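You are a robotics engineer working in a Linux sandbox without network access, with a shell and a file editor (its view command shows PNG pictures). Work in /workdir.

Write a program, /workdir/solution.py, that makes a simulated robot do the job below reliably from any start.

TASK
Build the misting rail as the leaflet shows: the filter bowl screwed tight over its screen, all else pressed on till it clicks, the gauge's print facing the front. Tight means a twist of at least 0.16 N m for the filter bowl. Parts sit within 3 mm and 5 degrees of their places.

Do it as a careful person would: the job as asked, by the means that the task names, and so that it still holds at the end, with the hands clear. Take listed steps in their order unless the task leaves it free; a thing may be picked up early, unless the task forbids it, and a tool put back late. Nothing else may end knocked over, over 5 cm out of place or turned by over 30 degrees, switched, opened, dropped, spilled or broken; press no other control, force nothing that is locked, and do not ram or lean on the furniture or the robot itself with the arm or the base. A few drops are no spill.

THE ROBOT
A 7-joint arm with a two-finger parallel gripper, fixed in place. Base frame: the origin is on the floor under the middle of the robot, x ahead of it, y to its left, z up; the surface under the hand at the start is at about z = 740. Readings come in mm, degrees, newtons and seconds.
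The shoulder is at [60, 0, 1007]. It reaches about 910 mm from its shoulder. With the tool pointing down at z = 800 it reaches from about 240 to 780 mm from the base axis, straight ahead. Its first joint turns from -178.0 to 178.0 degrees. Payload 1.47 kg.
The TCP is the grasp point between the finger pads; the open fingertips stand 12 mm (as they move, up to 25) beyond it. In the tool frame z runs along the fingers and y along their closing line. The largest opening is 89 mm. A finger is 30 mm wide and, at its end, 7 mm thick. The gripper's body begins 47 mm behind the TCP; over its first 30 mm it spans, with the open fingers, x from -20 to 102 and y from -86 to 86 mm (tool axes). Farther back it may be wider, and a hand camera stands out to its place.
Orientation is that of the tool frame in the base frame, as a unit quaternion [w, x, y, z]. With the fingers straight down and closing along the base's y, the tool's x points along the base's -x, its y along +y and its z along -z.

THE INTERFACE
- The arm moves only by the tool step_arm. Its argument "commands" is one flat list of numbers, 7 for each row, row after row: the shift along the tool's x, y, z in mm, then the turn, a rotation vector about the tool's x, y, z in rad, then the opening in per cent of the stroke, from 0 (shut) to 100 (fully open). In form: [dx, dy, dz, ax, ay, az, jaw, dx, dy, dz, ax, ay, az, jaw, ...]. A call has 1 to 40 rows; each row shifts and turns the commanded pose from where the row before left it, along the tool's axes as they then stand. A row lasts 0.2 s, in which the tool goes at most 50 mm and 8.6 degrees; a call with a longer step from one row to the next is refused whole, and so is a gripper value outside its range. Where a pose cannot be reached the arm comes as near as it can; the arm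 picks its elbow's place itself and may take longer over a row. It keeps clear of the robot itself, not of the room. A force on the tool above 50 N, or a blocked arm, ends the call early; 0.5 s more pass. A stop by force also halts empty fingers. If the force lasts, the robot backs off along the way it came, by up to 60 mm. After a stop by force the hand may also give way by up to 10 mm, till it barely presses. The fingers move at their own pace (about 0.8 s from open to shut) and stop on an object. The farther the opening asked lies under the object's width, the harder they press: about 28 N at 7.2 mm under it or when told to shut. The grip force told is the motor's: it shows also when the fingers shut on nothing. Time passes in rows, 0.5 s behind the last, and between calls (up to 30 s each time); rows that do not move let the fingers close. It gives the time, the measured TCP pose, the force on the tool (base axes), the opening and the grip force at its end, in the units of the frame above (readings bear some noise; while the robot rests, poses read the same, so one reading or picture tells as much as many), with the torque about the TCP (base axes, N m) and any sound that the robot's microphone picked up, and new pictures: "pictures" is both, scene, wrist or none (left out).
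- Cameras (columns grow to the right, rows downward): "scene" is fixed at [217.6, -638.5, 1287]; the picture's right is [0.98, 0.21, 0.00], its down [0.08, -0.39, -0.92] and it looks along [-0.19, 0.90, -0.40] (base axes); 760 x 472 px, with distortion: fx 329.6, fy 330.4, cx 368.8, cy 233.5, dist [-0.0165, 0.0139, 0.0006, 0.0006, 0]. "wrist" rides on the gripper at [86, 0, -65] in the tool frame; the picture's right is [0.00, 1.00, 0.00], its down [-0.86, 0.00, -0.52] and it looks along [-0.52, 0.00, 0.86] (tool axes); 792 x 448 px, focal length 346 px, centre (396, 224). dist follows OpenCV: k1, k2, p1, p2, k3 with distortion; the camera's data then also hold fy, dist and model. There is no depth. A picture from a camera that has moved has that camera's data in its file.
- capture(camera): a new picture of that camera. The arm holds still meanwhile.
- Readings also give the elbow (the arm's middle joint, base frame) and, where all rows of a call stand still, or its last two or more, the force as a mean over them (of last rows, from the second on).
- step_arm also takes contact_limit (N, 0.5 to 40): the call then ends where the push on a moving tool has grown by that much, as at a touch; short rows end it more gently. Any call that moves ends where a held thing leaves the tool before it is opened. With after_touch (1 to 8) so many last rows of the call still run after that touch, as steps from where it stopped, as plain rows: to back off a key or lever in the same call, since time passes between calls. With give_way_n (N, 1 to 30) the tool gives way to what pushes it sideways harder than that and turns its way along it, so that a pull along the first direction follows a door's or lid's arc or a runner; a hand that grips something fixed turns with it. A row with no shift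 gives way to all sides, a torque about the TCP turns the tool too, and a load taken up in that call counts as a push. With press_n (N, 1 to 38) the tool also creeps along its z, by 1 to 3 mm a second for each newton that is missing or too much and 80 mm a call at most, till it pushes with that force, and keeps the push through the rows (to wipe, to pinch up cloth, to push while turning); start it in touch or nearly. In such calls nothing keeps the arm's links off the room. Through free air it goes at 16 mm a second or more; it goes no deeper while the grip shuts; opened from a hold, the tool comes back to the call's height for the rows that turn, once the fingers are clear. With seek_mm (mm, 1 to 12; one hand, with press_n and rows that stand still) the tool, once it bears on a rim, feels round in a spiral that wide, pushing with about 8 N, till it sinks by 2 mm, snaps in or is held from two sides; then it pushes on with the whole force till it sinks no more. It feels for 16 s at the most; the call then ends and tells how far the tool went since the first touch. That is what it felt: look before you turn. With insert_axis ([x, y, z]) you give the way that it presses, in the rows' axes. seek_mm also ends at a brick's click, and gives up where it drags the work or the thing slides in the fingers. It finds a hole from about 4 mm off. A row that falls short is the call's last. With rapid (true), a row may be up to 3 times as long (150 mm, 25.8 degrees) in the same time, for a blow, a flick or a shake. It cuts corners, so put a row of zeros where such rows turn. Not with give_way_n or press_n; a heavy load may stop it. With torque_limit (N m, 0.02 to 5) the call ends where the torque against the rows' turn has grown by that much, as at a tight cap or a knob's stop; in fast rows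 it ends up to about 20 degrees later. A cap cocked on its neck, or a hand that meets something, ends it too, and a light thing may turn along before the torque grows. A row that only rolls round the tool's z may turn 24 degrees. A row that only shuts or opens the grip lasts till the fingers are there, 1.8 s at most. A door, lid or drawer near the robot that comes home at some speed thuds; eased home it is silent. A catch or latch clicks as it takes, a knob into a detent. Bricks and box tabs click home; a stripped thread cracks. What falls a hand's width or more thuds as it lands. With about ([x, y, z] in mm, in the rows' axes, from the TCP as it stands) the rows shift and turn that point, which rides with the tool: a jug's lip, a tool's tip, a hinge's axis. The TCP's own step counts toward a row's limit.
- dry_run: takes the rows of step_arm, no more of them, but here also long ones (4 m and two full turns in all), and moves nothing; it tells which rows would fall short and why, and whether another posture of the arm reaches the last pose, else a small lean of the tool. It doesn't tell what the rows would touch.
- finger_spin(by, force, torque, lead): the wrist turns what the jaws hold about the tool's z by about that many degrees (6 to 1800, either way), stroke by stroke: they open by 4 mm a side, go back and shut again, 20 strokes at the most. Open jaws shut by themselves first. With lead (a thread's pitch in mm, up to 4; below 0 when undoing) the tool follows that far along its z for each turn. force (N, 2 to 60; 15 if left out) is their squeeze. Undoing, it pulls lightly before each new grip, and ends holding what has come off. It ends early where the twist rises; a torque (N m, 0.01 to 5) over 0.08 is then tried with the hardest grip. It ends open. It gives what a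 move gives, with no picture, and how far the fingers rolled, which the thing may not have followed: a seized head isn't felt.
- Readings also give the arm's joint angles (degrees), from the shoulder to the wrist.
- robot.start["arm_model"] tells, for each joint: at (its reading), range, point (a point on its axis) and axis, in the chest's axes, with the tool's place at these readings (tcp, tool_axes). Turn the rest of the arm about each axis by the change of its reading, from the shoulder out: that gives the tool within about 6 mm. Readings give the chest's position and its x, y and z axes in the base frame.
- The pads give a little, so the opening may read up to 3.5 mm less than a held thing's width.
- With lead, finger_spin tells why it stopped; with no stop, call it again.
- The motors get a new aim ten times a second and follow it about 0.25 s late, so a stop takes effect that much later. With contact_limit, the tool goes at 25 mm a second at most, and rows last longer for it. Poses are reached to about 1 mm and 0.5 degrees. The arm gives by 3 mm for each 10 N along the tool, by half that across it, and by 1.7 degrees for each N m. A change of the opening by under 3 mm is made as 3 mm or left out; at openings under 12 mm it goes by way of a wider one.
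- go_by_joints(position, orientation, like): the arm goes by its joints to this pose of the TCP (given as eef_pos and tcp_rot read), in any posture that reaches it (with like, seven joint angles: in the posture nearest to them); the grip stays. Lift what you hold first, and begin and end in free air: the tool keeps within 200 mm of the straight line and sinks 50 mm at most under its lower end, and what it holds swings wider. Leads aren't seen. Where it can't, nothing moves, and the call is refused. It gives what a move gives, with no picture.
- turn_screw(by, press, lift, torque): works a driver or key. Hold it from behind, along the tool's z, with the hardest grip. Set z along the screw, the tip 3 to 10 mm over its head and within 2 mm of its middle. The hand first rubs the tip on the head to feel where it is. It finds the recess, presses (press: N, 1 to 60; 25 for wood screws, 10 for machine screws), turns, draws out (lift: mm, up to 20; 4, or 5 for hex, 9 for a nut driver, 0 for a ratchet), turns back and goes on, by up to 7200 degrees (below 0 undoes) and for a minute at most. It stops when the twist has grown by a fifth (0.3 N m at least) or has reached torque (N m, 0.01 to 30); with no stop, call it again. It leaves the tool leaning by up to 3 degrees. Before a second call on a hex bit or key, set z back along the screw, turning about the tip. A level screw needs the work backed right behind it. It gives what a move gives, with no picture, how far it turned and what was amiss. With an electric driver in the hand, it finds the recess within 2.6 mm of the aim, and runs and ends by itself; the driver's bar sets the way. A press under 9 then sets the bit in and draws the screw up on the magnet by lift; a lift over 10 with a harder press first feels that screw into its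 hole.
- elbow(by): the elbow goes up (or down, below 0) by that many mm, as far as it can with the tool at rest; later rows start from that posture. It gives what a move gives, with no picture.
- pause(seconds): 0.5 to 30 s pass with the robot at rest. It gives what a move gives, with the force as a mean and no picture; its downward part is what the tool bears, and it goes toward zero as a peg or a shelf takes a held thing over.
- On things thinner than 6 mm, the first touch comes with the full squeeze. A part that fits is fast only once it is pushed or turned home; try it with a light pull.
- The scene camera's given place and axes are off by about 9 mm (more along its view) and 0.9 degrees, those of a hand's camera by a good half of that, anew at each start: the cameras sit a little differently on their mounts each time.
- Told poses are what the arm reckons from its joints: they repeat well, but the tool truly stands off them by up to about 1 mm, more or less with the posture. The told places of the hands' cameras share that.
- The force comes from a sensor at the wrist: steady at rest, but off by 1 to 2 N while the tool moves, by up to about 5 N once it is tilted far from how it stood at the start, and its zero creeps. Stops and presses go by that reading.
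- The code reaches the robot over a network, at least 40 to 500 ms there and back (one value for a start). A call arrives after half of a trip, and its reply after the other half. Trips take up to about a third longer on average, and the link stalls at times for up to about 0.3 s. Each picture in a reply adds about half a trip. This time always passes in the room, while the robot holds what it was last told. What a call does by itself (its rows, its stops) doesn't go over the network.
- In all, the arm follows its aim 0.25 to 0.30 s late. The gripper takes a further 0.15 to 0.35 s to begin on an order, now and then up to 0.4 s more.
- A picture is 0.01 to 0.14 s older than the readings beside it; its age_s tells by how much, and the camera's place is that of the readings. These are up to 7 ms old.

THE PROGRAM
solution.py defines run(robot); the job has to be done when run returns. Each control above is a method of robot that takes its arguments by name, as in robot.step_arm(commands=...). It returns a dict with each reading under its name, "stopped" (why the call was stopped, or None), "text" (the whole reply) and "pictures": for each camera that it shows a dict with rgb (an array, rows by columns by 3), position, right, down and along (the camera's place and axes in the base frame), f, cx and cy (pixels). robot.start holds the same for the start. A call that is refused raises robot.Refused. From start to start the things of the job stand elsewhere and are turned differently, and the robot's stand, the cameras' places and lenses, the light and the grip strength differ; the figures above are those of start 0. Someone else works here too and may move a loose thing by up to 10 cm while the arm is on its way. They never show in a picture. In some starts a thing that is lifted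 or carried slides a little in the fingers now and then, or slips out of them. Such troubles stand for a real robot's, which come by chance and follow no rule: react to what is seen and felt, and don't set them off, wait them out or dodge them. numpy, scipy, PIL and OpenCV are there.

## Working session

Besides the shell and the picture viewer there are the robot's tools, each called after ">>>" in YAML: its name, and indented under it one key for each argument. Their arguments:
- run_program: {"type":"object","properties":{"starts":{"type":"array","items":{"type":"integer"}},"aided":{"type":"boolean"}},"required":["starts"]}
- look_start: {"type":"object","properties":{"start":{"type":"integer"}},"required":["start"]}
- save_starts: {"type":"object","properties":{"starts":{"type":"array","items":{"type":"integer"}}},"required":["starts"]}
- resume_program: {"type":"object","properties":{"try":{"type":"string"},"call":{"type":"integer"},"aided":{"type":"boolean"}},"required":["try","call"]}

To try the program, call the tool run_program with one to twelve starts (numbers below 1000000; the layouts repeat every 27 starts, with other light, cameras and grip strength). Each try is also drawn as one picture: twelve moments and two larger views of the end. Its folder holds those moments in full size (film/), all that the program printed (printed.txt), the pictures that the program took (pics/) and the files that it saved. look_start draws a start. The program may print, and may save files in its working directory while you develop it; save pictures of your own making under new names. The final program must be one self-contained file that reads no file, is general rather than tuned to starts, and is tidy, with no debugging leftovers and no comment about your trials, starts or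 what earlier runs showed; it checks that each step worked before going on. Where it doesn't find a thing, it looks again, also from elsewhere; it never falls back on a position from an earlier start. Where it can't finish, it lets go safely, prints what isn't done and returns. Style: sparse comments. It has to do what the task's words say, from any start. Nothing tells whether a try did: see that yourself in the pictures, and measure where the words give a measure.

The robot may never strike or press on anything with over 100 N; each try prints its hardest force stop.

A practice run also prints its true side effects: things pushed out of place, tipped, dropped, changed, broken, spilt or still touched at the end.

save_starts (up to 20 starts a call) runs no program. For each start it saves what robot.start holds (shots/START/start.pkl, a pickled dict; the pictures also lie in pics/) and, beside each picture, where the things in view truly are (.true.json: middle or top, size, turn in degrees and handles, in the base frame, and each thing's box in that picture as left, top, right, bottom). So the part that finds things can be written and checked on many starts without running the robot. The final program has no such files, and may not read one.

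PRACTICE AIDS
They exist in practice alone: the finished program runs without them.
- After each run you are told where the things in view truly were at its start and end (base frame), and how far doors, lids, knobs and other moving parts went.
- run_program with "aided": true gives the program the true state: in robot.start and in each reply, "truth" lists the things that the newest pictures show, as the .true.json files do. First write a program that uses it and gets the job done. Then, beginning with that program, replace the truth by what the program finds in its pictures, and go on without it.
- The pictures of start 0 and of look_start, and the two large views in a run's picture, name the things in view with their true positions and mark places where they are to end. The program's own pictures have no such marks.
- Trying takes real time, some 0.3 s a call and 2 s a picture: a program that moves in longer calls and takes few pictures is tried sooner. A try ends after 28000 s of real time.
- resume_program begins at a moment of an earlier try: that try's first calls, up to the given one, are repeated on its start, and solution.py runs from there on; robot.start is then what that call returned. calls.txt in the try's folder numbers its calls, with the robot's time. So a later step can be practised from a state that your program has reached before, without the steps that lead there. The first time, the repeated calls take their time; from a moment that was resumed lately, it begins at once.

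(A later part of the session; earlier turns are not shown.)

View /workdir/pics/m.png

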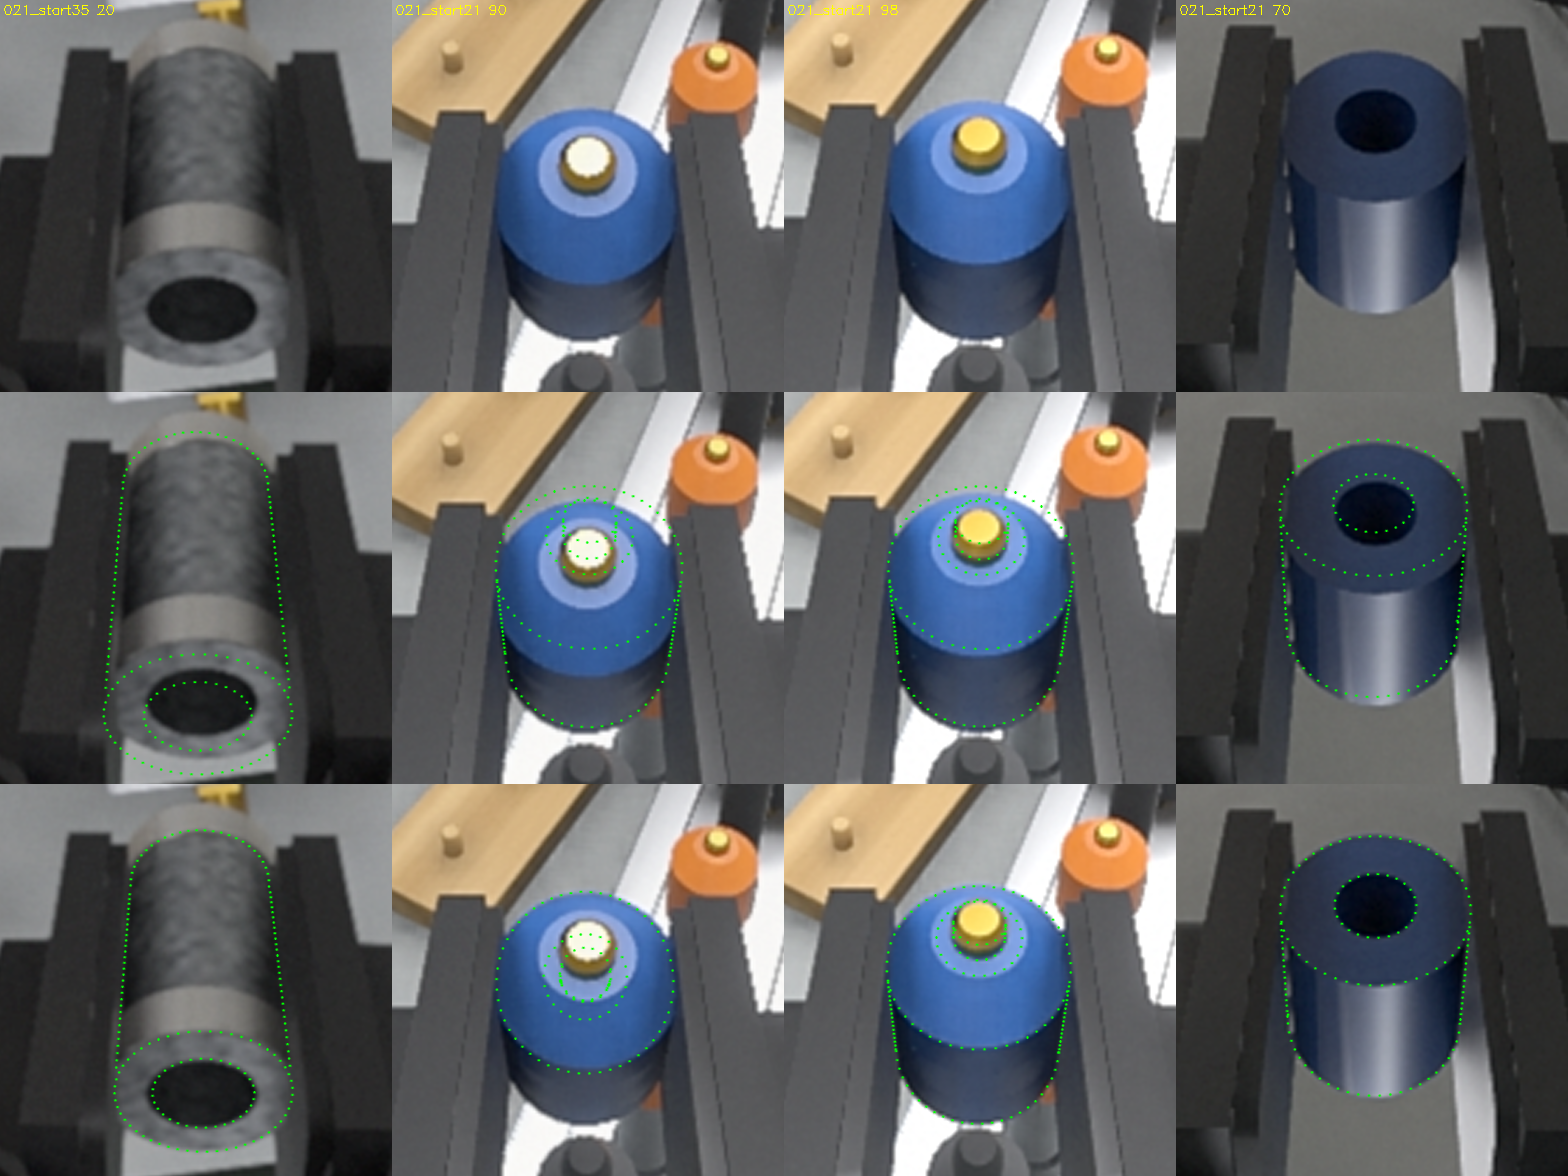

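View /workdir/pics/n.png

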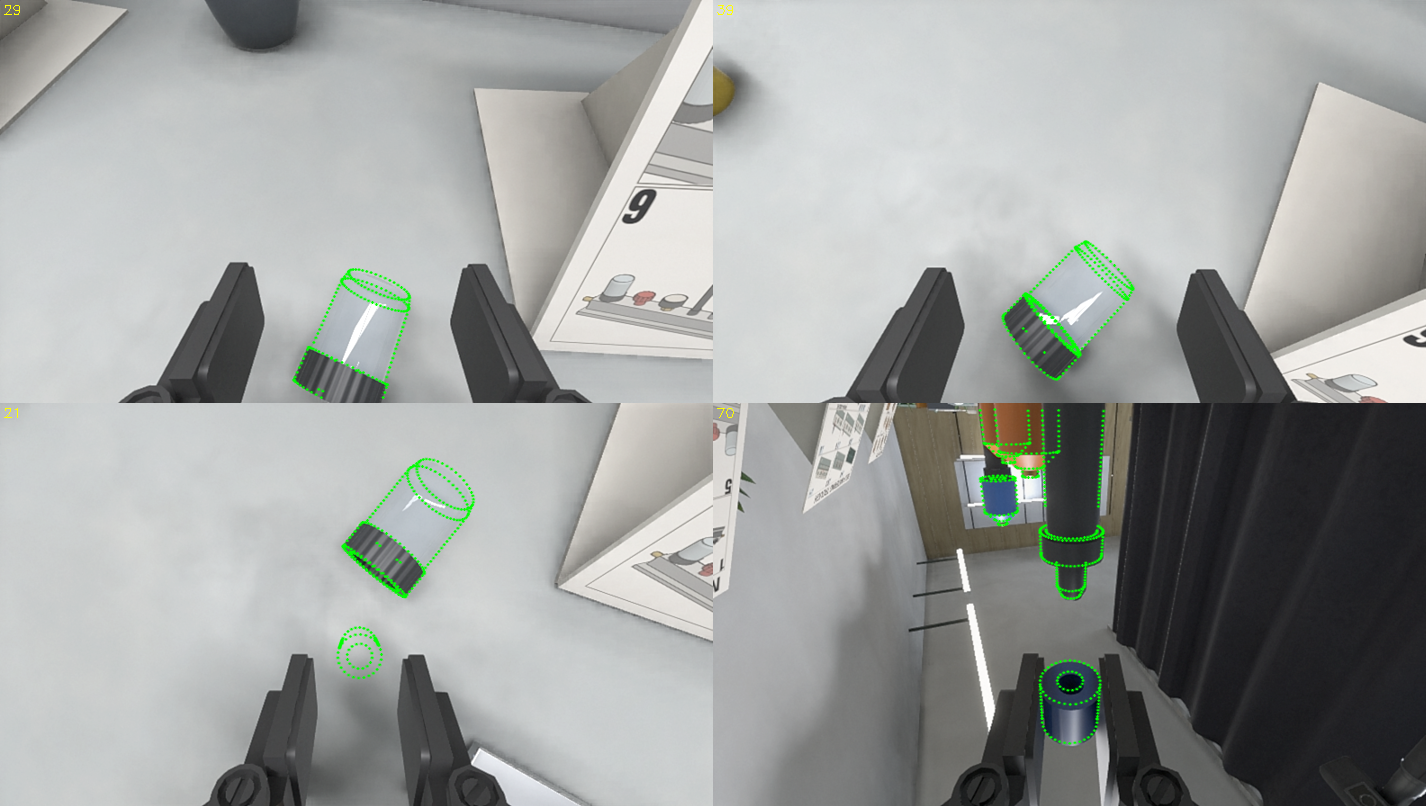

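```bash
cd /workdir && wc -l src/*.py && cat src/1_shapes.py src/2_vision.py
```

```text
  251 src/1_shapes.py
  259 src/2_vision.py
  331 src/3_finding.py
  289 src/4_arm.py
  111 src/5_grasps.py
  156 src/6_bench.py
  449 src/7_job.py
 1846 total
"""Builds the misting rail. Lengths are in mm, angles in degrees, forces in N."""
import contextlib
import functools
import itertools

import cv2
import numpy as np
from scipy import ndimage
from scipy.optimize import least_squares
from scipy.spatial import ConvexHull
from scipy.spatial.transform import Rotation

BENCH = 740.0
RAIL_TOP = 776.0
PEG_FOOT = 755.0
UP = np.array([0.0, 0.0, 1.0])

# Along the manifold: the filter head, then the six spigots.
STATIONS = (-135.1, -80.0, -25.0, 25.0, 67.0, 109.0, 151.0)


class Trouble(Exception):
    """A step did not work out; place is where a part that went missing was last."""

    def __init__(self, message, place=None):
        super().__init__(message)
        self.place = place


def norm(v):
    return np.linalg.norm(v, axis=-1)


def unit(v):
    return v / np.maximum(norm(v), 1e-9)[..., None]


def heading(angle):
    a = np.radians(angle)
    return np.stack([np.cos(a), np.sin(a), 0.0 * a], -1)


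def bearing(v):
    return np.degrees(np.arctan2(v[..., 1], v[..., 0]))


def wrap(angle):
    return (angle + 180.0) % 360.0 - 180.0


def turn(vector):
    return Rotation.from_rotvec(vector, degrees=True).as_matrix()


def turn_between(a, b):
    """The rotation vector from frame a to frame b, in a's axes."""
    return Rotation.from_matrix(a.T @ b).as_rotvec(degrees=True)


def frame(axis):
    """A frame with the given z axis; its x is as near to level as can be."""
    x = np.cross(UP, axis) if abs(axis[2]) < 0.99 else np.cross([0.0, 1.0, 0.0], axis)
    return np.column_stack([unit(x), np.cross(axis, unit(x)), axis])


class Shape:
    """A solid of revolution: rows of radius, height and the colour up to the next row."""

    def __init__(self, rows, bulk, grip=None, clear_from=np.inf, bore=0.0, open_ended=False):
        self.profile = np.array([row[:2] for row in rows], float)
        self.colours = [row[2] for row in rows[:-1]]
        self.bulk = bulk
        self.grip = grip
        self.clear_from = clear_from
        self.bore = bore
        self.radius, self.length = self.profile.max(0)
        self.rims = [row for row in self.profile[int(open_ended):] if row[0] > 0]
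        self.rims += [(bore, clear_from)] if bore else []

    def seen(self, points, eye):
        """Which points the solid itself does not hide from the eye."""
        steps = np.geomspace(0.5, 1.5 * max(self.length, 2 * self.radius), 18)
        ray = points[:, None] + unit(eye - points)[:, None] * steps[:, None]
        heights = self.profile[:, 1] + 1e-6 * np.arange(len(self.profile))
        wall = np.interp(ray[..., 2], heights, self.profile[:, 0], 0, 0)
        out = norm(ray[..., :2])
        return ~((out < wall - 0.12) & (out >= self.bore) & (ray[..., 2] < self.clear_from)).any(1)

    def outline(self, eye, spacing):
        """Points and tangents of the rims and silhouettes that show from the eye."""
        points, tangents = [], []
        for r, z in self.rims:
            angles = np.linspace(0, 360, int(6.3 * r / spacing) + 4, endpoint=False)
            points.append(r * heading(angles) + z * UP)
            tangents.append(heading(angles + 90))
        for (r0, z0), (r1, z1) in zip(self.profile, self.profile[1:]):
            if z1 - z0 < 2:
                continue
            graze = (r0 + (r1 - r0) / (z1 - z0) * (eye[2] - z0)) / max(norm(eye[:2]), 1e-6)
            if abs(graze) >= 1:
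                continue
            share = np.linspace(0.08, 0.92, int((z1 - z0) / spacing) + 2)[:, None]
            for side in (-1, 1):
                out = heading(bearing(eye) + side * np.degrees(np.arccos(graze)))
                edge = out * (r1 - r0) + (z1 - z0) * UP
                points.append(out * r0 + z0 * UP + share * edge)
                tangents.append(np.tile(unit(edge), (len(share), 1)))
        points, tangents = np.vstack(points), np.vstack(tangents)
        shown = self.seen(points, eye)
        return points[shown], tangents[shown]

    def patches(self, eye):
        """For each colour, surface points that face the eye and the area that each shows."""
        found = {}
        out = heading(np.arange(0.0, 360.0, 30.0))
        for (r0, z0), (r1, z1), colour in zip(self.profile, self.profile[1:], self.colours):
            if colour is None:
                continue
            for share in (0.3, 0.7):
                r = r0 + share * (r1 - r0)
                points = r * out + (z0 + share * (z1 - z0)) * UP
                area = r * ((out * (z1 - z0) - (r1 - r0) * UP) * unit(eye - points)).sum(1)
                found.setdefault(colour, []).append(np.column_stack([points, area]))
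        for colour, rows in found.items():
            rows = np.vstack(rows)
            rows = rows[rows[:, 3] > 0]
            rows = rows[self.seen(rows[:, :3], eye)]
            if len(rows):
                yield colour, rows[:, :3], rows[:, 3]


def riser_shape(length, colour):
    rows = [(0, 0, 'dark'), (4.3, 0, colour), (8.45, 0, colour), (8.45, 13, None), (6.4, 13, colour),
            (6.4, length - 6.3, None), (7.9, length - 6.3, colour), (7.9, length, colour),
            (3.85, length, colour), (3.85, length + 9, None), (2.6, length + 12, None), (0, length + 12)]
    return Shape(rows, [(8.5, 0, length), (4, length, length + 12)], grip=(15.8, length - 6.3, length))


def riser_tip_shape(colour):
    rows = [(6.4, 0, colour), (6.4, 10, None), (7.9, 10, colour), (7.9, 16.3, colour), (3.85, 16.3, colour),
            (3.85, 25.3, None), (2.6, 28.3, None), (0, 28.3)]
    return Shape(rows, [(8, 0, 28.3)], open_ended=True)


def nozzle_shape(colour):
    rows = [(0, 0, None), (4.3, 0, colour), (10, 0, colour), (10, 19, colour), (4.5, 24, None),
            (2.7, 24, None), (2.7, 27, None), (0, 27)]
    return Shape(rows, [(10, 0, 21), (5, 21, 27)], grip=(20, 0, 19))


# bulk: cylinders (radius, from, to) that enclose it; grip: the width and the stretch to hold.
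SHAPES = {
    'filter screen': Shape(
        [(0, 0, 'dark'), (5.5, 0, 'light'), (9.6, 0, 'grey'), (9.6, 34, 'light'), (5.5, 34, 'dark'), (0, 34)],
        [(9.6, 0, 34)], grip=(19.2, 0, 34)),
    'filter bowl': Shape(
        [(0, 0, None), (14.8, 0, 'dark'), (19.3, 0, 'dark'), (19.3, 14, None), (18, 14, 'glass'),
         (18, 48, None), (16.5, 53.5, None), (0, 54)],
        [(19.3, 0, 54)], grip=(38, 0, 49), clear_from=14, bore=14.8),
    'valve wheel': Shape(
        [(0, 0, 'dark'), (4.3, 0, 'red'), (8.8, 0, 'red'), (8.8, 14.5, 'red'), (16.3, 14.5, 'red'),
         (16.3, 23, 'red'), (14.2, 26, 'red'), (0, 26)],
        [(9, 0, 14.5), (16.5, 14.5, 26)], grip=(32.5, 14.5, 23.5)),
    'pressure gauge': Shape(
        [(0, 0, 'dark'), (4.3, 0, 'brass'), (10.2, 0, 'brass'), (10.2, 13.6, 'dark'), (20, 13.6, 'dark'),
         (20, 28.7, None), (17.9, 30, 'light'), (0, 30)],
        [(11, 0, 13.6), (20, 13.6, 30)], grip=(40, 13.6, 28.7)),
    'short riser': riser_shape(55, 'grey'),
    'long riser': riser_shape(95, 'dark'),
    'short riser tip': riser_tip_shape('grey'),
    'long riser tip': riser_tip_shape('dark'),
    'orange nozzle': nozzle_shape('orange'),
    'blue nozzle': nozzle_shape('blue'),
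    'filter head': Shape(
        [(14.2, 0, 'dark'), (14.2, 7.8, 'dark'), (4.85, 7.8, 'dark'), (4.85, 17.7, None), (3, 21, None), (0, 21)],
        [(14.2, 0, 8), (5, 8, 21)]),
    'spigot': Shape(
        [(3.85, 0, 'brass'), (3.85, 9, 'brass'), (2.57, 12, 'brass'), (0, 12)], [(4, 0, 12)]),
}


class Part:
    """A round part; foot is the middle of its lower end and rot's z its axis."""

    def __init__(self, kind, foot, rot):
        self.kind, self.foot, self.rot = kind, np.array(foot, float), rot
        self.shape = SHAPES[kind]

    @property
    def axis(self):
        return self.rot[:, 2]

    @property
    def middle(self):
        return self.foot + self.axis * self.shape.length / 2

    def carried(self, pos, rot):
        """This part, given in the frame (pos, rot), in that frame's parent."""
        return Part(self.kind, pos + rot @ self.foot, rot @ self.rot)

    def within(self, pos, rot):
        return Part(self.kind, (self.foot - pos) @ rot, rot.T @ self.rot)

    def nudged(self, shift, spin=(0.0, 0.0, 0.0)):
        rot = turn(spin) @ self.rot
        return Part(self.kind, self.middle + shift - rot[:, 2] * self.shape.length / 2, rot)

    def distance(self, points):
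        offset = points - self.foot
        z = offset @ self.axis
        out = np.sqrt(np.maximum((offset * offset).sum(-1) - z * z, 0))
        return np.min([np.maximum(out - r, np.maximum(low - z, z - high))
                       for r, low, high in self.shape.bulk], 0)


class Block:
    """A box, given by two corners in the frame (origin, rot)."""

    def __init__(self, origin, rot, low, high):
        self.origin, self.rot = origin, rot
        self.low, self.high = np.array(low, float), np.array(high, float)

    def distance(self, points):
        local = (points - self.origin) @ self.rot
        beyond = np.maximum(self.low - local, local - self.high)
        return norm(np.maximum(beyond, 0)) + np.minimum(beyond.max(-1), 0)

    def corners(self):
        return self.origin + np.array(list(itertools.product(*zip(self.low, self.high)))) @ self.rot.T


class Rail:
    """The manifold; its front is at -y when the filter head is at -x."""

    def __init__(self, x, y, yaw):
        self.pose = np.array([x, y, yaw])
        self.origin, self.rot = np.array([x, y, RAIL_TOP]), turn(yaw * UP)
        self.stations = [Part('spigot' if i else 'filter head', self.origin + s * self.rot[:, 0], self.rot)
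                         for i, s in enumerate(STATIONS)]
        self.plate = Block(self.origin, self.rot, (-167, -40, -36), (177, 40, -30))
        self.body = Block(self.origin, self.rot, (-159, -21, -36), (169, 21, 0))
        self.inlet = Block(self.origin, self.rot, (-183, -9, -26), (-160, 9, -6))
        self.solids = [self.plate, self.body, self.inlet] + self.stations


def resting(kind, spot, axis, floor=BENCH):
    """The part at rest with its middle over the spot."""
    shape = SHAPES[kind]
    low = min(z * axis[2] - r * norm(axis[:2]) for r, z in shape.profile)
    foot = np.array([*(spot[:2] - axis[:2] * shape.length / 2), floor - low])
    return Part(kind, foot, frame(axis))


# Colours as log brightness, log red/green and log blue/green against the bench: mean, spread.
COLOURS = {
    'red': ((-0.4, 0.88, -0.04), (0.7, 0.42, 0.2)),
    'orange': ((-0.3, 0.6, -0.66), (0.7, 0.2, 0.3)),
    'blue': ((-0.4, -0.41, 0.52), (0.7, 0.26, 0.24)),
    'brass': ((-0.3, 0.17, -0.55), (1.2, 0.22, 0.42)),
    'wood': ((-0.15, 0.28, -0.45), (0.6, 0.13, 0.2)),
    'dark': ((-1.05, 0.0, 0.0), (0.55, 0.25, 0.25)),
    'light': ((0.3, 0.0, 0.0), (0.33, 0.15, 0.15)),
    'grey': ((-0.55, 0.0, 0.0), (0.4, 0.17, 0.17)),
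    'glass': ((-0.15, -0.02, 0.04), (0.45, 0.12, 0.12)),
}


def fingertip(opening):
    """How far the fingertips stand beyond the TCP."""
    return np.sqrt(54.7 ** 2 - (opening / 2 - 9.4) ** 2) - 30.04


def quaternion_frame(q):
    return Rotation.from_quat(np.roll(q, -1)).as_matrix()


class Camera:
    """What is learnt of the wrist camera: its mounting error and how the bench looks in it."""

    def __init__(self):
        self.mount = np.zeros(6)
        self.bench = np.full(3, 128.0)

    def balance(self, views):
        pixels = np.vstack([v.rgb[:290:4, ::4].reshape(-1, 3) for v in views]) + 8.0
        logs = np.log(pixels)
        centre = np.median(logs, 0)
        for _ in range(8):
            off = logs - centre
            near = (np.abs(off.mean(1)) < 0.3) & (np.ptp(off, axis=1) < 0.08)
            centre = np.median(logs[near], 0) if near.any() else centre
        self.bench = np.exp(centre)


class View:
    """One picture of the wrist camera."""

    def __init__(self, reply, camera):
        picture = reply['pictures']['wrist']
        self.camera, self.rgb = camera, picture['rgb']
        self.told_pos = np.array(picture['position'], float)
        u, _, vt = np.linalg.svd(np.column_stack([picture['right'], picture['down'], picture['along']]))
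        self.told_rot = u @ vt
        self.focal, self.centre = picture['f'], np.array([picture['cx'], picture['cy']]) - 0.5
        self.tool_pos, self.tool_rot = np.array(reply['eef_pos'], float), quaternion_frame(reply['tcp_rot'])
        self.opening = reply['gripper_width']
        self.size = np.array(self.rgb.shape[1::-1])
        self.maps = {}

    def pose(self, mount=None):
        mount = self.camera.mount if mount is None else mount
        return self.told_pos + self.told_rot @ mount[:3], self.told_rot @ turn(mount[3:])

    def project(self, points, mount=None):
        pos, rot = self.pose(mount)
        local = (points - pos) @ rot
        return self.focal * local[..., :2] / np.maximum(local[..., 2:], 1.0) + self.centre

    def rays(self, pixels):
        flat = (pixels - self.centre) / self.focal
        return np.concatenate([flat, np.ones_like(flat[..., :1])], -1) @ self.pose()[1].T

    def point_at(self, pixels, height):
        pos, rays = self.pose()[0], self.rays(pixels)
        return pos + rays * (height - pos[2]) / np.minimum(rays[..., 2:], -0.05)

    def scale(self, point):
        """Pixels for each mm at the point."""
        pos, rot = self.pose()
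        return self.focal / max((point - pos) @ rot[:, 2], 1.0)

    def shows(self, points, margin=6):
        """Which points are in the picture and not behind a finger."""
        pixels = self.project(points)
        shown = ((pixels > margin) & (pixels < self.size - margin)).all(-1)
        eye = (self.pose()[0] - self.tool_pos) @ self.tool_rot
        local = (points - self.tool_pos) @ self.tool_rot
        tip = fingertip(self.opening)
        for x in (17, 8, 0, -8, -17):
            share = (eye[0] - x) / np.maximum(eye[0] - local[..., 0], 1e-3)
            y, z = np.abs(eye[1] + share * (local[..., 1] - eye[1])), eye[2] + share * (local[..., 2] - eye[2])
            beside = y - self.opening / 2
            shown &= ~((share < 1) & (z < tip + 3) & (beside > -1.5) & (beside < 11 + 0.45 * (tip - z))
                       & (np.abs(local[..., 1]) > self.opening / 2 + 2.5))
        return shown

    def map(self, name):
        if name not in self.maps:
            self.maps[name] = self.make_map(name).astype(np.float32)
        return self.maps[name]

    def make_map(self, name):
        if name == 'smooth':
            return cv2.GaussianBlur(np.sqrt((self.rgb + 4.0) / self.camera.bench) * 190, (0, 0), 0.7)
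        if name == 'tone':
            ratio = (cv2.GaussianBlur(self.rgb.astype(np.float32), (0, 0), 0.6) + 8) / self.camera.bench
            red, green, blue = np.log(ratio).transpose(2, 0, 1)
            return np.dstack([np.log(ratio.mean(2)), red - green, blue - green])
        if name == 'edge':
            # Edge strength from 0 to 1, as a vector at twice the edge normal's angle.
            dx, dy = (cv2.Sobel(self.map('smooth'), -1, *d) / 8 for d in ((1, 0), (0, 1)))
            double = np.dstack([(dx * dx - dy * dy).sum(2), 2 * (dx * dy).sum(2)])
            power = norm(double)[..., None]
            return double / (power + 1e-6) * np.sqrt(power) / (np.sqrt(power) + 7)
        if name == 'contrast':
            # The tone against that of the wider surroundings.
            small = np.clip(cv2.resize(self.map('tone'), None, fx=0.25, fy=0.25) * 70 + 160, 0, 255)
            around = cv2.resize(cv2.medianBlur(small.astype(np.uint8), 31), tuple(self.size))
            return self.map('tone') - (around - 159.5) / 70
        if name == 'odd':
            return np.clip(norm(self.map('contrast') / np.float32([0.6, 0.4, 0.4])) * 1.2 - 0.2, 0, 1)
        if name == 'thing':
            return cv2.morphologyEx(np.uint8(self.map('odd') > 0.3), cv2.MORPH_CLOSE, np.ones((9, 9)))
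        if name == 'tinted':
            return norm(self.map('contrast')[..., 1:]) > 0.2
        if name == 'plain':
            return norm(self.map('tone') / np.float32([0.45, 0.1, 0.1])) < 1
        if name == 'speck':
            yellow = cv2.GaussianBlur(self.map('tone') @ np.float32([0, 1, -1]), (0, 0), 1)
            speck = cv2.morphologyEx(yellow, cv2.MORPH_TOPHAT, np.ones((15, 15)))
            return cv2.dilate(np.clip(speck * 5 - 0.2, 0, 1), np.ones((7, 7)))
        mean, spread = COLOURS[name]
        off = (self.map('tone') - np.float32(mean)) / np.float32(spread)
        if name in ('dark', 'light'):
            off[..., 0] *= off[..., 0] * mean[0] < 0
        return 1 / (1 + (off * off).sum(2) ** 2 / 2)

    def sample(self, name, pixels):
        at = np.clip(np.rint(pixels), 0, self.size - 1).astype(int)
        return (self.map(name) if isinstance(name, str) else name)[at[..., 1], at[..., 0]]

    def normals(self, points, tangents):
        pixels = self.project(points)
        along = unit(self.project(points + 0.1 * tangents) - pixels)
        return pixels, along[:, ::-1] * [-1, 1]

    def edge_offsets(self, pixels, normals, reach):
        """How far along each normal the likeliest edge lies, and its strength."""
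        steps = np.arange(-reach - 1, reach + 1.01, 0.25)
        at = (pixels[:, None] + normals[:, None] * steps[:, None]).astype(np.float32)
        lines = cv2.remap(self.map('smooth'), at[..., 0], at[..., 1], cv2.INTER_CUBIC)
        slope, steps = norm(lines[:, 4:] - lines[:, :-4]), steps[2:-2]
        peak = (slope[:, 1:-1] >= slope[:, :-2]) & (slope[:, 1:-1] > slope[:, 2:])
        merit = np.minimum(slope[:, 1:-1], 25) * peak * np.exp(-(steps[1:-1] / reach) ** 2)
        best, rows = merit.argmax(1) + 1, np.arange(len(pixels))
        a, b, c = (slope[rows, best + k] for k in (-1, 0, 1))
        offsets = steps[best] + 0.125 * np.clip((a - c) / np.minimum(a - 2 * b + c, -1e-6), -1, 1)
        return offsets, b * (merit.max(1) > 0)


def unhidden(view, points, screens):
    shown = view.shows(points)
    if screens and len(points):
        eye = view.pose()[0]
        ray = points[:, None] + unit(eye - points)[:, None] * np.arange(4.0, min(norm(eye - points[0]), 220), 6)[:, None]
        for solid in screens:
            shown &= (solid.distance(ray) > 0.5).all(1)
    return shown


def outline(view, part, screens=(), pixels_apart=3.0):
    """The part's edges that the view shows, in the part's frame, and their share of all."""
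    eye = (view.pose()[0] - part.foot) @ part.rot
    spacing = max(pixels_apart / view.scale(part.middle), part.shape.radius / 8)
    points, tangents = part.shape.outline(eye, spacing)
    shown = unhidden(view, part.foot + points @ part.rot.T, screens)
    return points[shown], tangents[shown], shown.mean()


def match(view, part, reach=0.0, screens=()):
    """How well the part fits the picture (0 to 1) at the best shift within reach, and that shift."""
    points, tangents, share = outline(view, part, screens)
    if share < 0.45 or len(points) < 8:
        return None, np.zeros(2)
    pixels, normals = view.normals(part.foot + points @ part.rot.T, tangents @ part.rot.T)
    double = np.column_stack([normals[:, 0] ** 2 - normals[:, 1] ** 2, 2 * normals[:, 0] * normals[:, 1]])
    patches = []
    for colour, spots, area in part.shape.patches((view.pose()[0] - part.foot) @ part.rot):
        spots = part.foot + spots @ part.rot.T
        shown = unhidden(view, spots, screens)
        if shown.any():
            weight = area[shown] / np.sqrt(area[shown].sum())
            patches.append((colour, view.project(spots[shown]), weight))
    total = sum(weight.sum() for _, _, weight in patches) + 1e-6

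    # Every side of the part has to find its edges.
    sides = np.maximum((pixels - pixels.mean(0)) @ heading(np.arange(0.0, 360.0, 60.0))[:, :2].T, 0) + 1e-3
    sides /= sides.sum(0)

    def merit(shifts):
        edges = (view.sample('edge', pixels + shifts[:, None]) * double).sum(2)
        edges = 0.7 * edges.mean(1) + 0.3 * (edges @ sides).min(1)
        colours = sum(view.sample(c, at + shifts[:, None]) @ weight for c, at, weight in patches) / total
        return np.sqrt(np.maximum(edges, 1e-3) * np.maximum(colours, 1e-3))

    best, reach = np.zeros(2), reach * view.scale(part.middle)
    step = max(1.0, reach / 7)
    while True:
        line = np.arange(-round(reach / step), round(reach / step) + 1) * step
        shifts = best + np.stack(np.meshgrid(line, line), -1).reshape(-1, 2)
        merits = merit(shifts)
        best = shifts[merits.argmax()]
        if step <= 1:
            return float(merits.max()), best
        reach, step = step, max(1.0, step / 3)


def slid(view, part, shift):
    """The part moved on its level by a shift in the picture."""
    return part.nudged(view.point_at(view.project(part.middle) + shift, part.middle[2]) - part.middle)


def fit(views, model, spread, reaches=(4, 3, 2, 1.5), screens=()):
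    """Fits the edges of model(x) = (parts, camera mount) to the views; x is about 0 +- spread."""
    spread = np.array(spread, float)
    x = np.zeros(len(spread))
    for reach in reaches:
        parts, mount = model(x)
        varied = [model(x + step) for step in 0.01 * np.eye(len(x))]
        slopes, offsets, weights = [], [], []
        for view, (i, part) in itertools.product(views, enumerate(parts)):
            points, tangents, _ = outline(view, part, screens, 2.0)
            if len(points) < 5:
                continue
            world = part.foot + points @ part.rot.T
            normals = view.normals(world, tangents @ part.rot.T)[1]
            pixels = view.project(world, mount)
            offset, strength = view.edge_offsets(pixels, normals, reach)
            moved = [view.project(p[i].foot + points @ p[i].rot.T, m) for p, m in varied]
            slopes.append(((np.array(moved) - pixels) * normals).sum(2).T / 0.01)
            offsets.append(offset)
            weights.append(np.clip((strength - 3) / 12, 0, 1))
        if not slopes:
            break
        slopes, offsets, weights = np.vstack(slopes), np.concatenate(offsets), np.concatenate(weights)
        prior, step = 4 / spread ** 2, np.zeros(len(x))
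        for _ in range(5):
            robust = weights / (1 + ((offsets - slopes @ step) * 3 / reach) ** 2)
            step = np.linalg.solve(slopes.T @ (slopes * robust[:, None]) + np.diag(prior),
                                   slopes.T @ (robust * offsets) - prior * x)
        x += step
    return x


def settle(views, part, screens=(), reaches=(4, 3, 2, 1.5)):
    """Refines the place and heading of a part that is at rest."""
    def model(x):
        return [part.nudged([x[0], x[1], 0.0], x[2] * UP)], None
    spin = 15 if abs(part.axis[2]) < 0.9 else 1e-3
    return model(fit(views, model, (6, 6, spin), reaches, screens))[0][0]
```

```bash
cd /workdir && cat src/3_finding.py
```

```text
# How steeply a part's axis rises when it has tipped over onto the rims of its stem and its head.
TIPPED = {'valve wheel': 27.0, 'pressure gauge': 36.0}


class Ground:
    """Views merged into maps of a level plane."""

    CELL, REACH = 3.0, 960.0

    def __init__(self, views, height, screens=()):
        line = np.arange(-self.REACH, self.REACH, self.CELL)
        self.points = np.stack([*np.meshgrid(line, line, indexing='ij'), np.full((len(line),) * 2, height)], -1)
        flat = self.points.reshape(-1, 3)
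        inside = np.flatnonzero((norm(flat[:, :2]) < self.REACH) & (norm(flat[:, :2]) > 240))
        self.lookups, count = [], np.zeros(len(flat))
        for view in views:
            pixels = view.project(flat[inside])
            near = ((pixels > 0) & (pixels < view.size)).all(1) & (norm(flat[inside] - view.pose()[0]) < 800)
            cells, pixels = inside[near], pixels[near]
            shown = view.shows(flat[cells]) & (view.sample(silhouette(view, screens), pixels) == 0)
            self.lookups.append((view, cells[shown], pixels[shown].astype(np.float32)))
            count[cells[shown]] += 1
        self.count = count.reshape(self.points.shape[:2])

    def merged(self, name):
        total = np.zeros(self.count.size, np.float32)
        for view, cells, pixels in self.lookups:
            total[cells] += view.sample(name, pixels)
        return total.reshape(self.count.shape) / np.maximum(self.count, 1)

    def blobs(self, level, size, least, most):
        """The middles of the strongest blobs of about that size."""
        spread = size / self.CELL / 3
        response = cv2.GaussianBlur(level, (0, 0), spread) - cv2.GaussianBlur(level, (0, 0), 2.5 * spread)
        peaks = (response == ndimage.maximum_filter(response, 5)) & (response > least)
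        return self.points[peaks][np.argsort(-response[peaks])[:most]]


def silhouette(view, blocks):
    mask = np.zeros(view.size[::-1], np.uint8)
    pos, rot = view.pose()
    for block in blocks:
        corners = block.corners()
        points = np.vstack([np.linspace(a, b, 6) for a, b in itertools.combinations(corners, 2)])
        points = points[(points - pos) @ rot[:, 2] > 30]
        if len(points) > 2:
            cv2.fillConvexPoly(mask, cv2.convexHull(np.int32(view.project(points))), 1)
    return mask


def agreement(views, leaflet):
    """How well the views agree on what is printed on the leaflet's face (0 to 1)."""
    across, up = np.meshgrid(np.arange(-200.0, 200.0, 4.0), np.arange(10.0, 290.0, 4.0))
    points = leaflet.origin + np.stack([across, 0 * up, up], -1) @ leaflet.rot.T
    prints = []
    for view in views:
        grey = view.sample('smooth', view.project(points)).mean(2)
        detail = np.tanh((cv2.GaussianBlur(grey, (0, 0), 1.5) - cv2.GaussianBlur(grey, (0, 0), 5)) / 4)
        prints.append((detail * view.shows(points)).ravel())
    prints, pairs = np.array(prints), np.triu_indices(len(views), 1)
    product, power = prints @ prints.T, (prints * prints) @ (prints != 0).T
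    return product[pairs].sum() / (np.sqrt(power * power.T)[pairs].sum() + 1e-6)


def find_leaflets(views):
    """The standing leaflets, from printed features that two views share."""
    sift, features, points = cv2.SIFT_create(contrastThreshold=0.02), [], [np.zeros((0, 3))]
    for view in views:
        keys, codes = sift.detectAndCompute(np.clip(view.map('smooth').mean(2), 0, 255).astype(np.uint8), None)
        if len(keys) > 2:
            features.append((view.pose()[0], unit(view.rays(np.array([k.pt for k in keys]))), codes))
    for (a, rays_a, codes_a), (b, rays_b, codes_b) in itertools.combinations(features, 2):
        if not 60 < norm(a - b) < 330:
            continue
        pairs = np.array([(m.queryIdx, m.trainIdx) for m, n in cv2.BFMatcher().knnMatch(codes_a, codes_b, k=2)
                          if m.distance < 0.75 * n.distance], int).reshape(-1, 2)
        ray_a, ray_b = rays_a[pairs[:, 0]], rays_b[pairs[:, 1]]
        across = np.cross(ray_a, ray_b)
        square = (across * across).sum(1) + 1e-9
        on_a = a + ray_a * ((np.cross(b - a, ray_b) * across).sum(1) / square)[:, None]
        on_b = b + ray_b * ((np.cross(b - a, ray_a) * across).sum(1) / square)[:, None]
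        points.append((on_a + on_b)[(norm(on_a - on_b) < 8) & (square > 0.02)] / 2)
    points = np.vstack(points)
    points = points[(points[:, 2] > BENCH + 10) & (points[:, 2] < BENCH + 280) & (norm(points[:, :2]) < 1250)]
    points = np.unique(np.round(points / 8), axis=0) * 8

    leaflets = []
    while len(points) > 25 and len(leaflets) < 3:
        best = (0,)
        for yaw in range(0, 360, 2):
            rot = turn(yaw * UP) @ turn([-27.0, 0.0, 0.0])
            local = (points - BENCH * UP) @ rot
            votes, xs, ys = np.histogram2d(local[:, 0], local[:, 1], (np.arange(-1300, 1300, 20), np.arange(200, 1300, 4)))
            votes = cv2.boxFilter(votes, -1, (5, 21), normalize=False, borderType=cv2.BORDER_CONSTANT)
            i, j = np.unravel_index(votes.argmax(), votes.shape)
            if votes[i, j] > best[0]:
                best = votes[i, j], rot, local, (abs(local[:, 0] - xs[i] - 10) < 215) & (abs(local[:, 1] - ys[j] - 2) < 12)
        if best[0] < 25:
            break
        _, rot, local, on = best
        slope = np.polyfit(local[on, 0], local[on, 1], 1)[0]
        rot = turn(np.degrees(slope) / rot[2, 2] * UP) @ rot
        local = (points - BENCH * UP) @ rot
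        left, right = np.percentile(local[on, 0], (0.5, 99.5))
        half = 210 + max(420 - (right - left), 0) / 2
        face = np.median(local[on, 1])
        origin = BENCH * UP + rot @ [(left + right) / 2, face, -face * rot[2, 1] / rot[2, 2]]
        leaflet = Block(origin, rot, (-half, -3, 0), (half, 12, 300))
        stand = Block(origin, turn(bearing(rot[:, 0]) * UP), (-half, 50, 0), (half, 195, 100))
        large = np.ptp(points[on, 2]) > 70 and right - left > 150
        if large and agreement(views, leaflet) > (0.55 if leaflets else 0.3):
            leaflets.append((leaflet, stand))
        points = points[leaflet.distance(points) > 40]
    return [block for pair in leaflets for block in pair]


def find_rail(views, leaflets):
    """The manifold, roughly: a dark head with a row of brass specks."""
    ground = Ground(views, RAIL_TOP + 7, leaflets)
    yaws, along = np.arange(0.0, 360.0, 1.5), np.array(STATIONS[1:]) - STATIONS[0]
    along = np.r_[along, along - 21]
    best = (0.0,)
    for head in ground.blobs(ground.merged('odd') * ground.merged('dark'), 26, 0.03, 25):
        spots = head + heading(yaws)[:, None] * along[:, None]
        total, count = np.zeros(spots.shape[:2]), np.full(spots.shape[:2], 0.5)
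        for view in views:
            shown = view.shows(spots)
            total += shown * view.sample('speck', view.project(spots))
            count += shown
        mean = total / count
        merit = np.sqrt((mean[:, :6] - mean[:, 6:]).clip(0)).mean(1) ** 2
        if merit.max() > best[0]:
            best = merit.max(), head, yaws[merit.argmax()]
    if best[0] < 0.2:
        return None
    return Rail(*(best[1] - STATIONS[0] * heading(best[2]))[:2], best[2])


def align_rail(views, rail, marks, reach, calibrate=False):
    """Refines the manifold's pose from the parts that stand on it, and the camera's mounting if asked."""
    camera, marks = views[0].camera, [mark.within(rail.origin, rail.rot) for mark in marks]
    spread = np.array([8, 8, 3] + ([6, 6, 6, 0.8, 0.8, 0.8] if calibrate else []))
    pose, mount, x = rail.pose, camera.mount, np.zeros(len(spread))

    def model(x):
        origin, rot = np.array([*(pose[:2] + x[:2]), RAIL_TOP]), turn((pose[2] + x[2]) * UP)
        return [mark.carried(origin, rot) for mark in marks], mount + (x[3:] if calibrate else 0)

    def errors(x):
        parts, eye = model(x)
        return np.concatenate([merit * (view.project(parts[i].middle, eye) - pixel)
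                               for view, i, pixel, merit in sights] + [0.3 * x / spread])

    for search in (reach, 4):
        sights = []
        for view, (i, part) in itertools.product(views, enumerate(model(0 * x)[0])):
            merit, shift = match(view, part, search)
            if merit and merit > 0.3:
                sights.append((view, i, view.project(part.middle) + shift, merit))
        if len(sights) < len(spread) or len({sight[1] for sight in sights}) < 3:
            return None
        x = least_squares(errors, 0 * x, loss='soft_l1', f_scale=3.0).x
        x = least_squares(errors, x, loss='cauchy', f_scale=0.7).x
        pose, mount = pose + x[:3], model(x)[1]
        camera.mount = mount
    x = fit(views, model, spread, (3, 2, 1.5))
    camera.mount = model(x)[1]
    return Rail(*(pose + x[:3]))


def nearest_views(views, part, screens, count):
    points = np.linspace(part.foot, part.foot + part.axis * part.shape.length, 4) + 4 * UP
    ranked = sorted(views, key=lambda view: norm(view.pose()[0] - part.middle))
    return list(itertools.islice((v for v in ranked if v.shows(points, 20).all()
                                  and unhidden(v, points, screens).mean() > 0.7), count))


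def rate(views, part, screens=(), slack=1.5):
    merits = [match(view, part, slack, screens)[0] for view in views]
    merits = [merit for merit in merits if merit is not None]
    return np.mean(merits) if merits else 0.0


def rests(kind, spot, unusual):
    """The ways in which a part may rest; the kit comes in the usual ones."""
    upright = [resting(kind, spot, UP)]
    lying = [resting(kind, spot, heading(yaw)) for yaw in np.arange(0.0, 360.0, 10 if 'riser' in kind else 20)]
    if unusual:
        overturned = [resting(kind, spot, -UP)] if kind in (*TIPPED, 'filter bowl') else []
        tipped = [resting(kind, spot, turn(TIPPED[kind] * np.cross(part.axis, UP)) @ part.axis)
                  for part in lying if kind in TIPPED]
        return upright + lying + overturned + tipped
    return lying if 'nozzle' in kind else upright + lying if 'bowl' in kind else [] if 'riser' in kind else upright


def best_rest(views, poses, reach, screens):
    """The pose that fits the views best once it is shifted and refined, and its merit."""
    views = nearest_views(views, poses[0], screens, 4) if poses else []
    if not views:
        return 0.0, None
    tries = []
    for view, pose in itertools.product(views[:2], poses):
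        merit, shift = match(view, pose, reach)
        if merit and merit > 0.22:
            tries.append((merit, slid(view, pose, shift)))
    tries = [part for _, part in sorted(tries, key=lambda t: -t[0])[:12]]
    tries.sort(key=lambda part: -rate(views, part, slack=2.5))
    found = [settle(views, part, reaches=(4, 3, 2)) for part in tries[:3]]
    return max(((rate(views, part, screens), part) for part in found), key=lambda f: f[0], default=(0.0, None))


def find_strip(ground):
    """The wooden strip with the risers' pegs."""
    wood = cv2.morphologyEx(np.uint8(ground.merged('wood') > 0.3), cv2.MORPH_CLOSE, np.ones((7, 7)))
    labels, count = ndimage.label(cv2.morphologyEx(wood, cv2.MORPH_OPEN, np.ones((3, 3))))
    strips = []
    for label in range(1, count + 1):
        cells = ground.points[labels == label, :2].astype(np.float32)
        centre, (long, wide), yaw = cv2.minAreaRect(cells)
        if wide > long:
            long, wide, yaw = wide, long, yaw + 90
        if abs(long - 182) < 22 and abs(wide - 52) < 16:
            strips.append(Block(np.array([*centre, BENCH]), turn(yaw * UP), (-92, -27, 0), (92, 27, 27)))
    return min(strips, key=lambda strip: norm(strip.origin), default=None)


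def find_parts(views, kinds, centre, radius, blocks, known=(), unusual=False):
    """Candidates (merit, part) of these kinds that stand apart from what is known, best first."""
    ground = Ground(views, BENCH + 12, blocks)
    screens = [*blocks, *known]
    found = []
    strip = find_strip(ground) if any('riser' in kind for kind in kinds) else None
    if strip:
        for along, kind in itertools.product((-66, -22, 22, 66), kinds):
            if 'riser' in kind:
                peg = resting(kind, strip.origin + along * strip.rot[:, 0], UP, PEG_FOOT)
                found.append(best_rest(views, [peg], 12, screens))
    colours = {colour: ground.merged(colour) for colour in ('red', 'orange', 'blue')}
    tinted, plain = ground.merged('tinted'), ground.merged('plain')
    for spot in ground.blobs(ground.merged('odd') * (ground.count >= min(2, len(views))), 22, 0.06, 60):
        if norm(spot - centre) > radius or any(solid.distance(spot) < 4 for solid in screens + ([strip] if strip else [])):
            continue
        away = norm(ground.points - spot)
        near, around = away < 10, (away > 30) & (away < 55) & (ground.count > 0)
        alone = around.any() and plain[around].mean() > 0.5
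        for kind in kinds:
            colour = next((c for c in colours if c in SHAPES[kind].colours), None)
            if colours[colour][near].mean() > 0.2 if colour else alone and tinted[near].mean() < 0.5:
                found.append(best_rest(views, rests(kind, spot, unusual), 6 + 0.35 * SHAPES[kind].length, screens))
    found = [(merit, part) for merit, part in found
             if part and all(solid.distance(part.middle) > 3 for solid in screens)]
    return sorted(found, key=lambda f: -f[0]), strip


class Clutter:
    """Whatever else stands about: the space, up from the bench, that no view shows to be empty."""

    CELL, REACH, LEVELS = 8.0, 1000.0, 15

    def __init__(self, views, known):
        line = np.arange(-self.REACH, self.REACH, self.CELL)
        cells = np.stack([*np.meshgrid(line, line, indexing='ij'), np.full((len(line),) * 2, BENCH)], -1)
        standing = (norm(cells[..., :2]) > 400) & (norm(cells[..., :2]) < self.REACH - 50)
        filled = np.zeros((*standing.shape, self.LEVELS + 3), bool)
        for level in range(1, self.LEVELS):
            points = cells[standing] + level * self.CELL * UP
            odd, count = np.zeros(len(points)), np.zeros(len(points))
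            for view in views:
                shown = np.flatnonzero(view.shows(points) & (norm(points - view.pose()[0]) < 800))
                odd[shown] += view.sample('thing', view.project(points[shown]))
                count[shown] += 1
            solid = (odd >= 3) & (odd > 0.85 * count)
            solid[solid] = np.min([thing.distance(points[solid]) for thing in known], 0) > 16
            filled[standing, level:level + 3] |= solid[:, None]
            standing[standing.copy()] = solid
            standing = ndimage.binary_dilation(standing, np.ones((3, 3)))
        self.field = ndimage.distance_transform_edt(~filled) * self.CELL - self.CELL / 2

    def distance(self, points):
        at = (points - [-self.REACH, -self.REACH, BENCH]) / self.CELL
        inside = np.clip(at, 0, np.array(self.field.shape) - 1)
        field = ndimage.map_coordinates(self.field, inside.reshape(-1, 3).T, order=1)
        return np.hypot(field.reshape(points.shape[:-1]).clip(0), norm(at - inside) * self.CELL)


def read_dial(views, gauge):
    """The gauge turned so that its x runs along the print, from the needle and the scale's ticks."""
    angles = np.arange(0.0, 360.0, 0.5)
    needle, ticks = np.zeros(len(angles)), np.zeros(len(angles))
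    for view in views:
        def ring(radii):
            points = gauge.foot + (radii[:, None, None] * heading(angles) + 30 * UP) @ gauge.rot.T
            at = view.project(points).astype(np.float32)
            return cv2.remap(view.map('tone'), at[..., 0], at[..., 1], cv2.INTER_LINEAR).mean(0)
        needle += ring(np.arange(4.0, 11.5, 0.5))[:, 1]
        ticks -= ring(np.arange(13.8, 16.3, 0.4))[:, 0]
    needle = ndimage.gaussian_filter1d(needle - np.median(needle), 4, mode='wrap')
    ticks = ndimage.gaussian_filter1d(ticks, 2, mode='wrap') - ndimage.gaussian_filter1d(ticks, 16, mode='wrap')
    if needle.max() < 0.03:
        raise Trouble("the gauge's print cannot be made out")
    scale = sum(np.roll(ticks, round(-2 * tick)) for tick in np.arange(-45, 226, 22.5))
    near = np.abs(wrap(angles + 225 - angles[needle.argmax()])) < 10
    return Part(gauge.kind, gauge.foot, gauge.rot @ turn(angles[near][scale[near].argmax()] * UP))


def sight(view, part, reach, screens):
    """The part near its expected place in a close view, and how well it fits there."""
    spins = (0,) if abs(part.axis[2]) > 0.9 else (0, -12, 12, -25, 25)
    return best_rest([view], [part.nudged(0.0, spin * UP) for spin in spins], reach, screens)


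def sight_held(view, held):
    """The part in the fingers, which may have slid or tipped, and how well it fits the view."""
    def shown(part):
        return part.carried(view.tool_pos, view.tool_rot)

    def refined(start):
        def moved(x):
            return start.nudged(x[:3], [0.0, x[3], 0.0])
        part = moved(fit([view], lambda x: ([shown(moved(x))], None), (2, 1.5, 2, 4)))
        return rate([view], shown(part)), part

    best = refined(held)
    if best[0] < 0.55:
        slips = [held.nudged([x, 0.0, z], [0.0, tip, 0.0])
                 for x in (-5, 0, 5) for z in (-5, 0, 5, 10) for tip in (-24, -12, 0, 12, 24)]
        slips.sort(key=lambda part: -rate([view], shown(part), slack=2.5))
        best = max([(best[0] + 0.04, best[1])] + [refined(part) for part in slips[:3]], key=lambda f: f[0])
    return best
```

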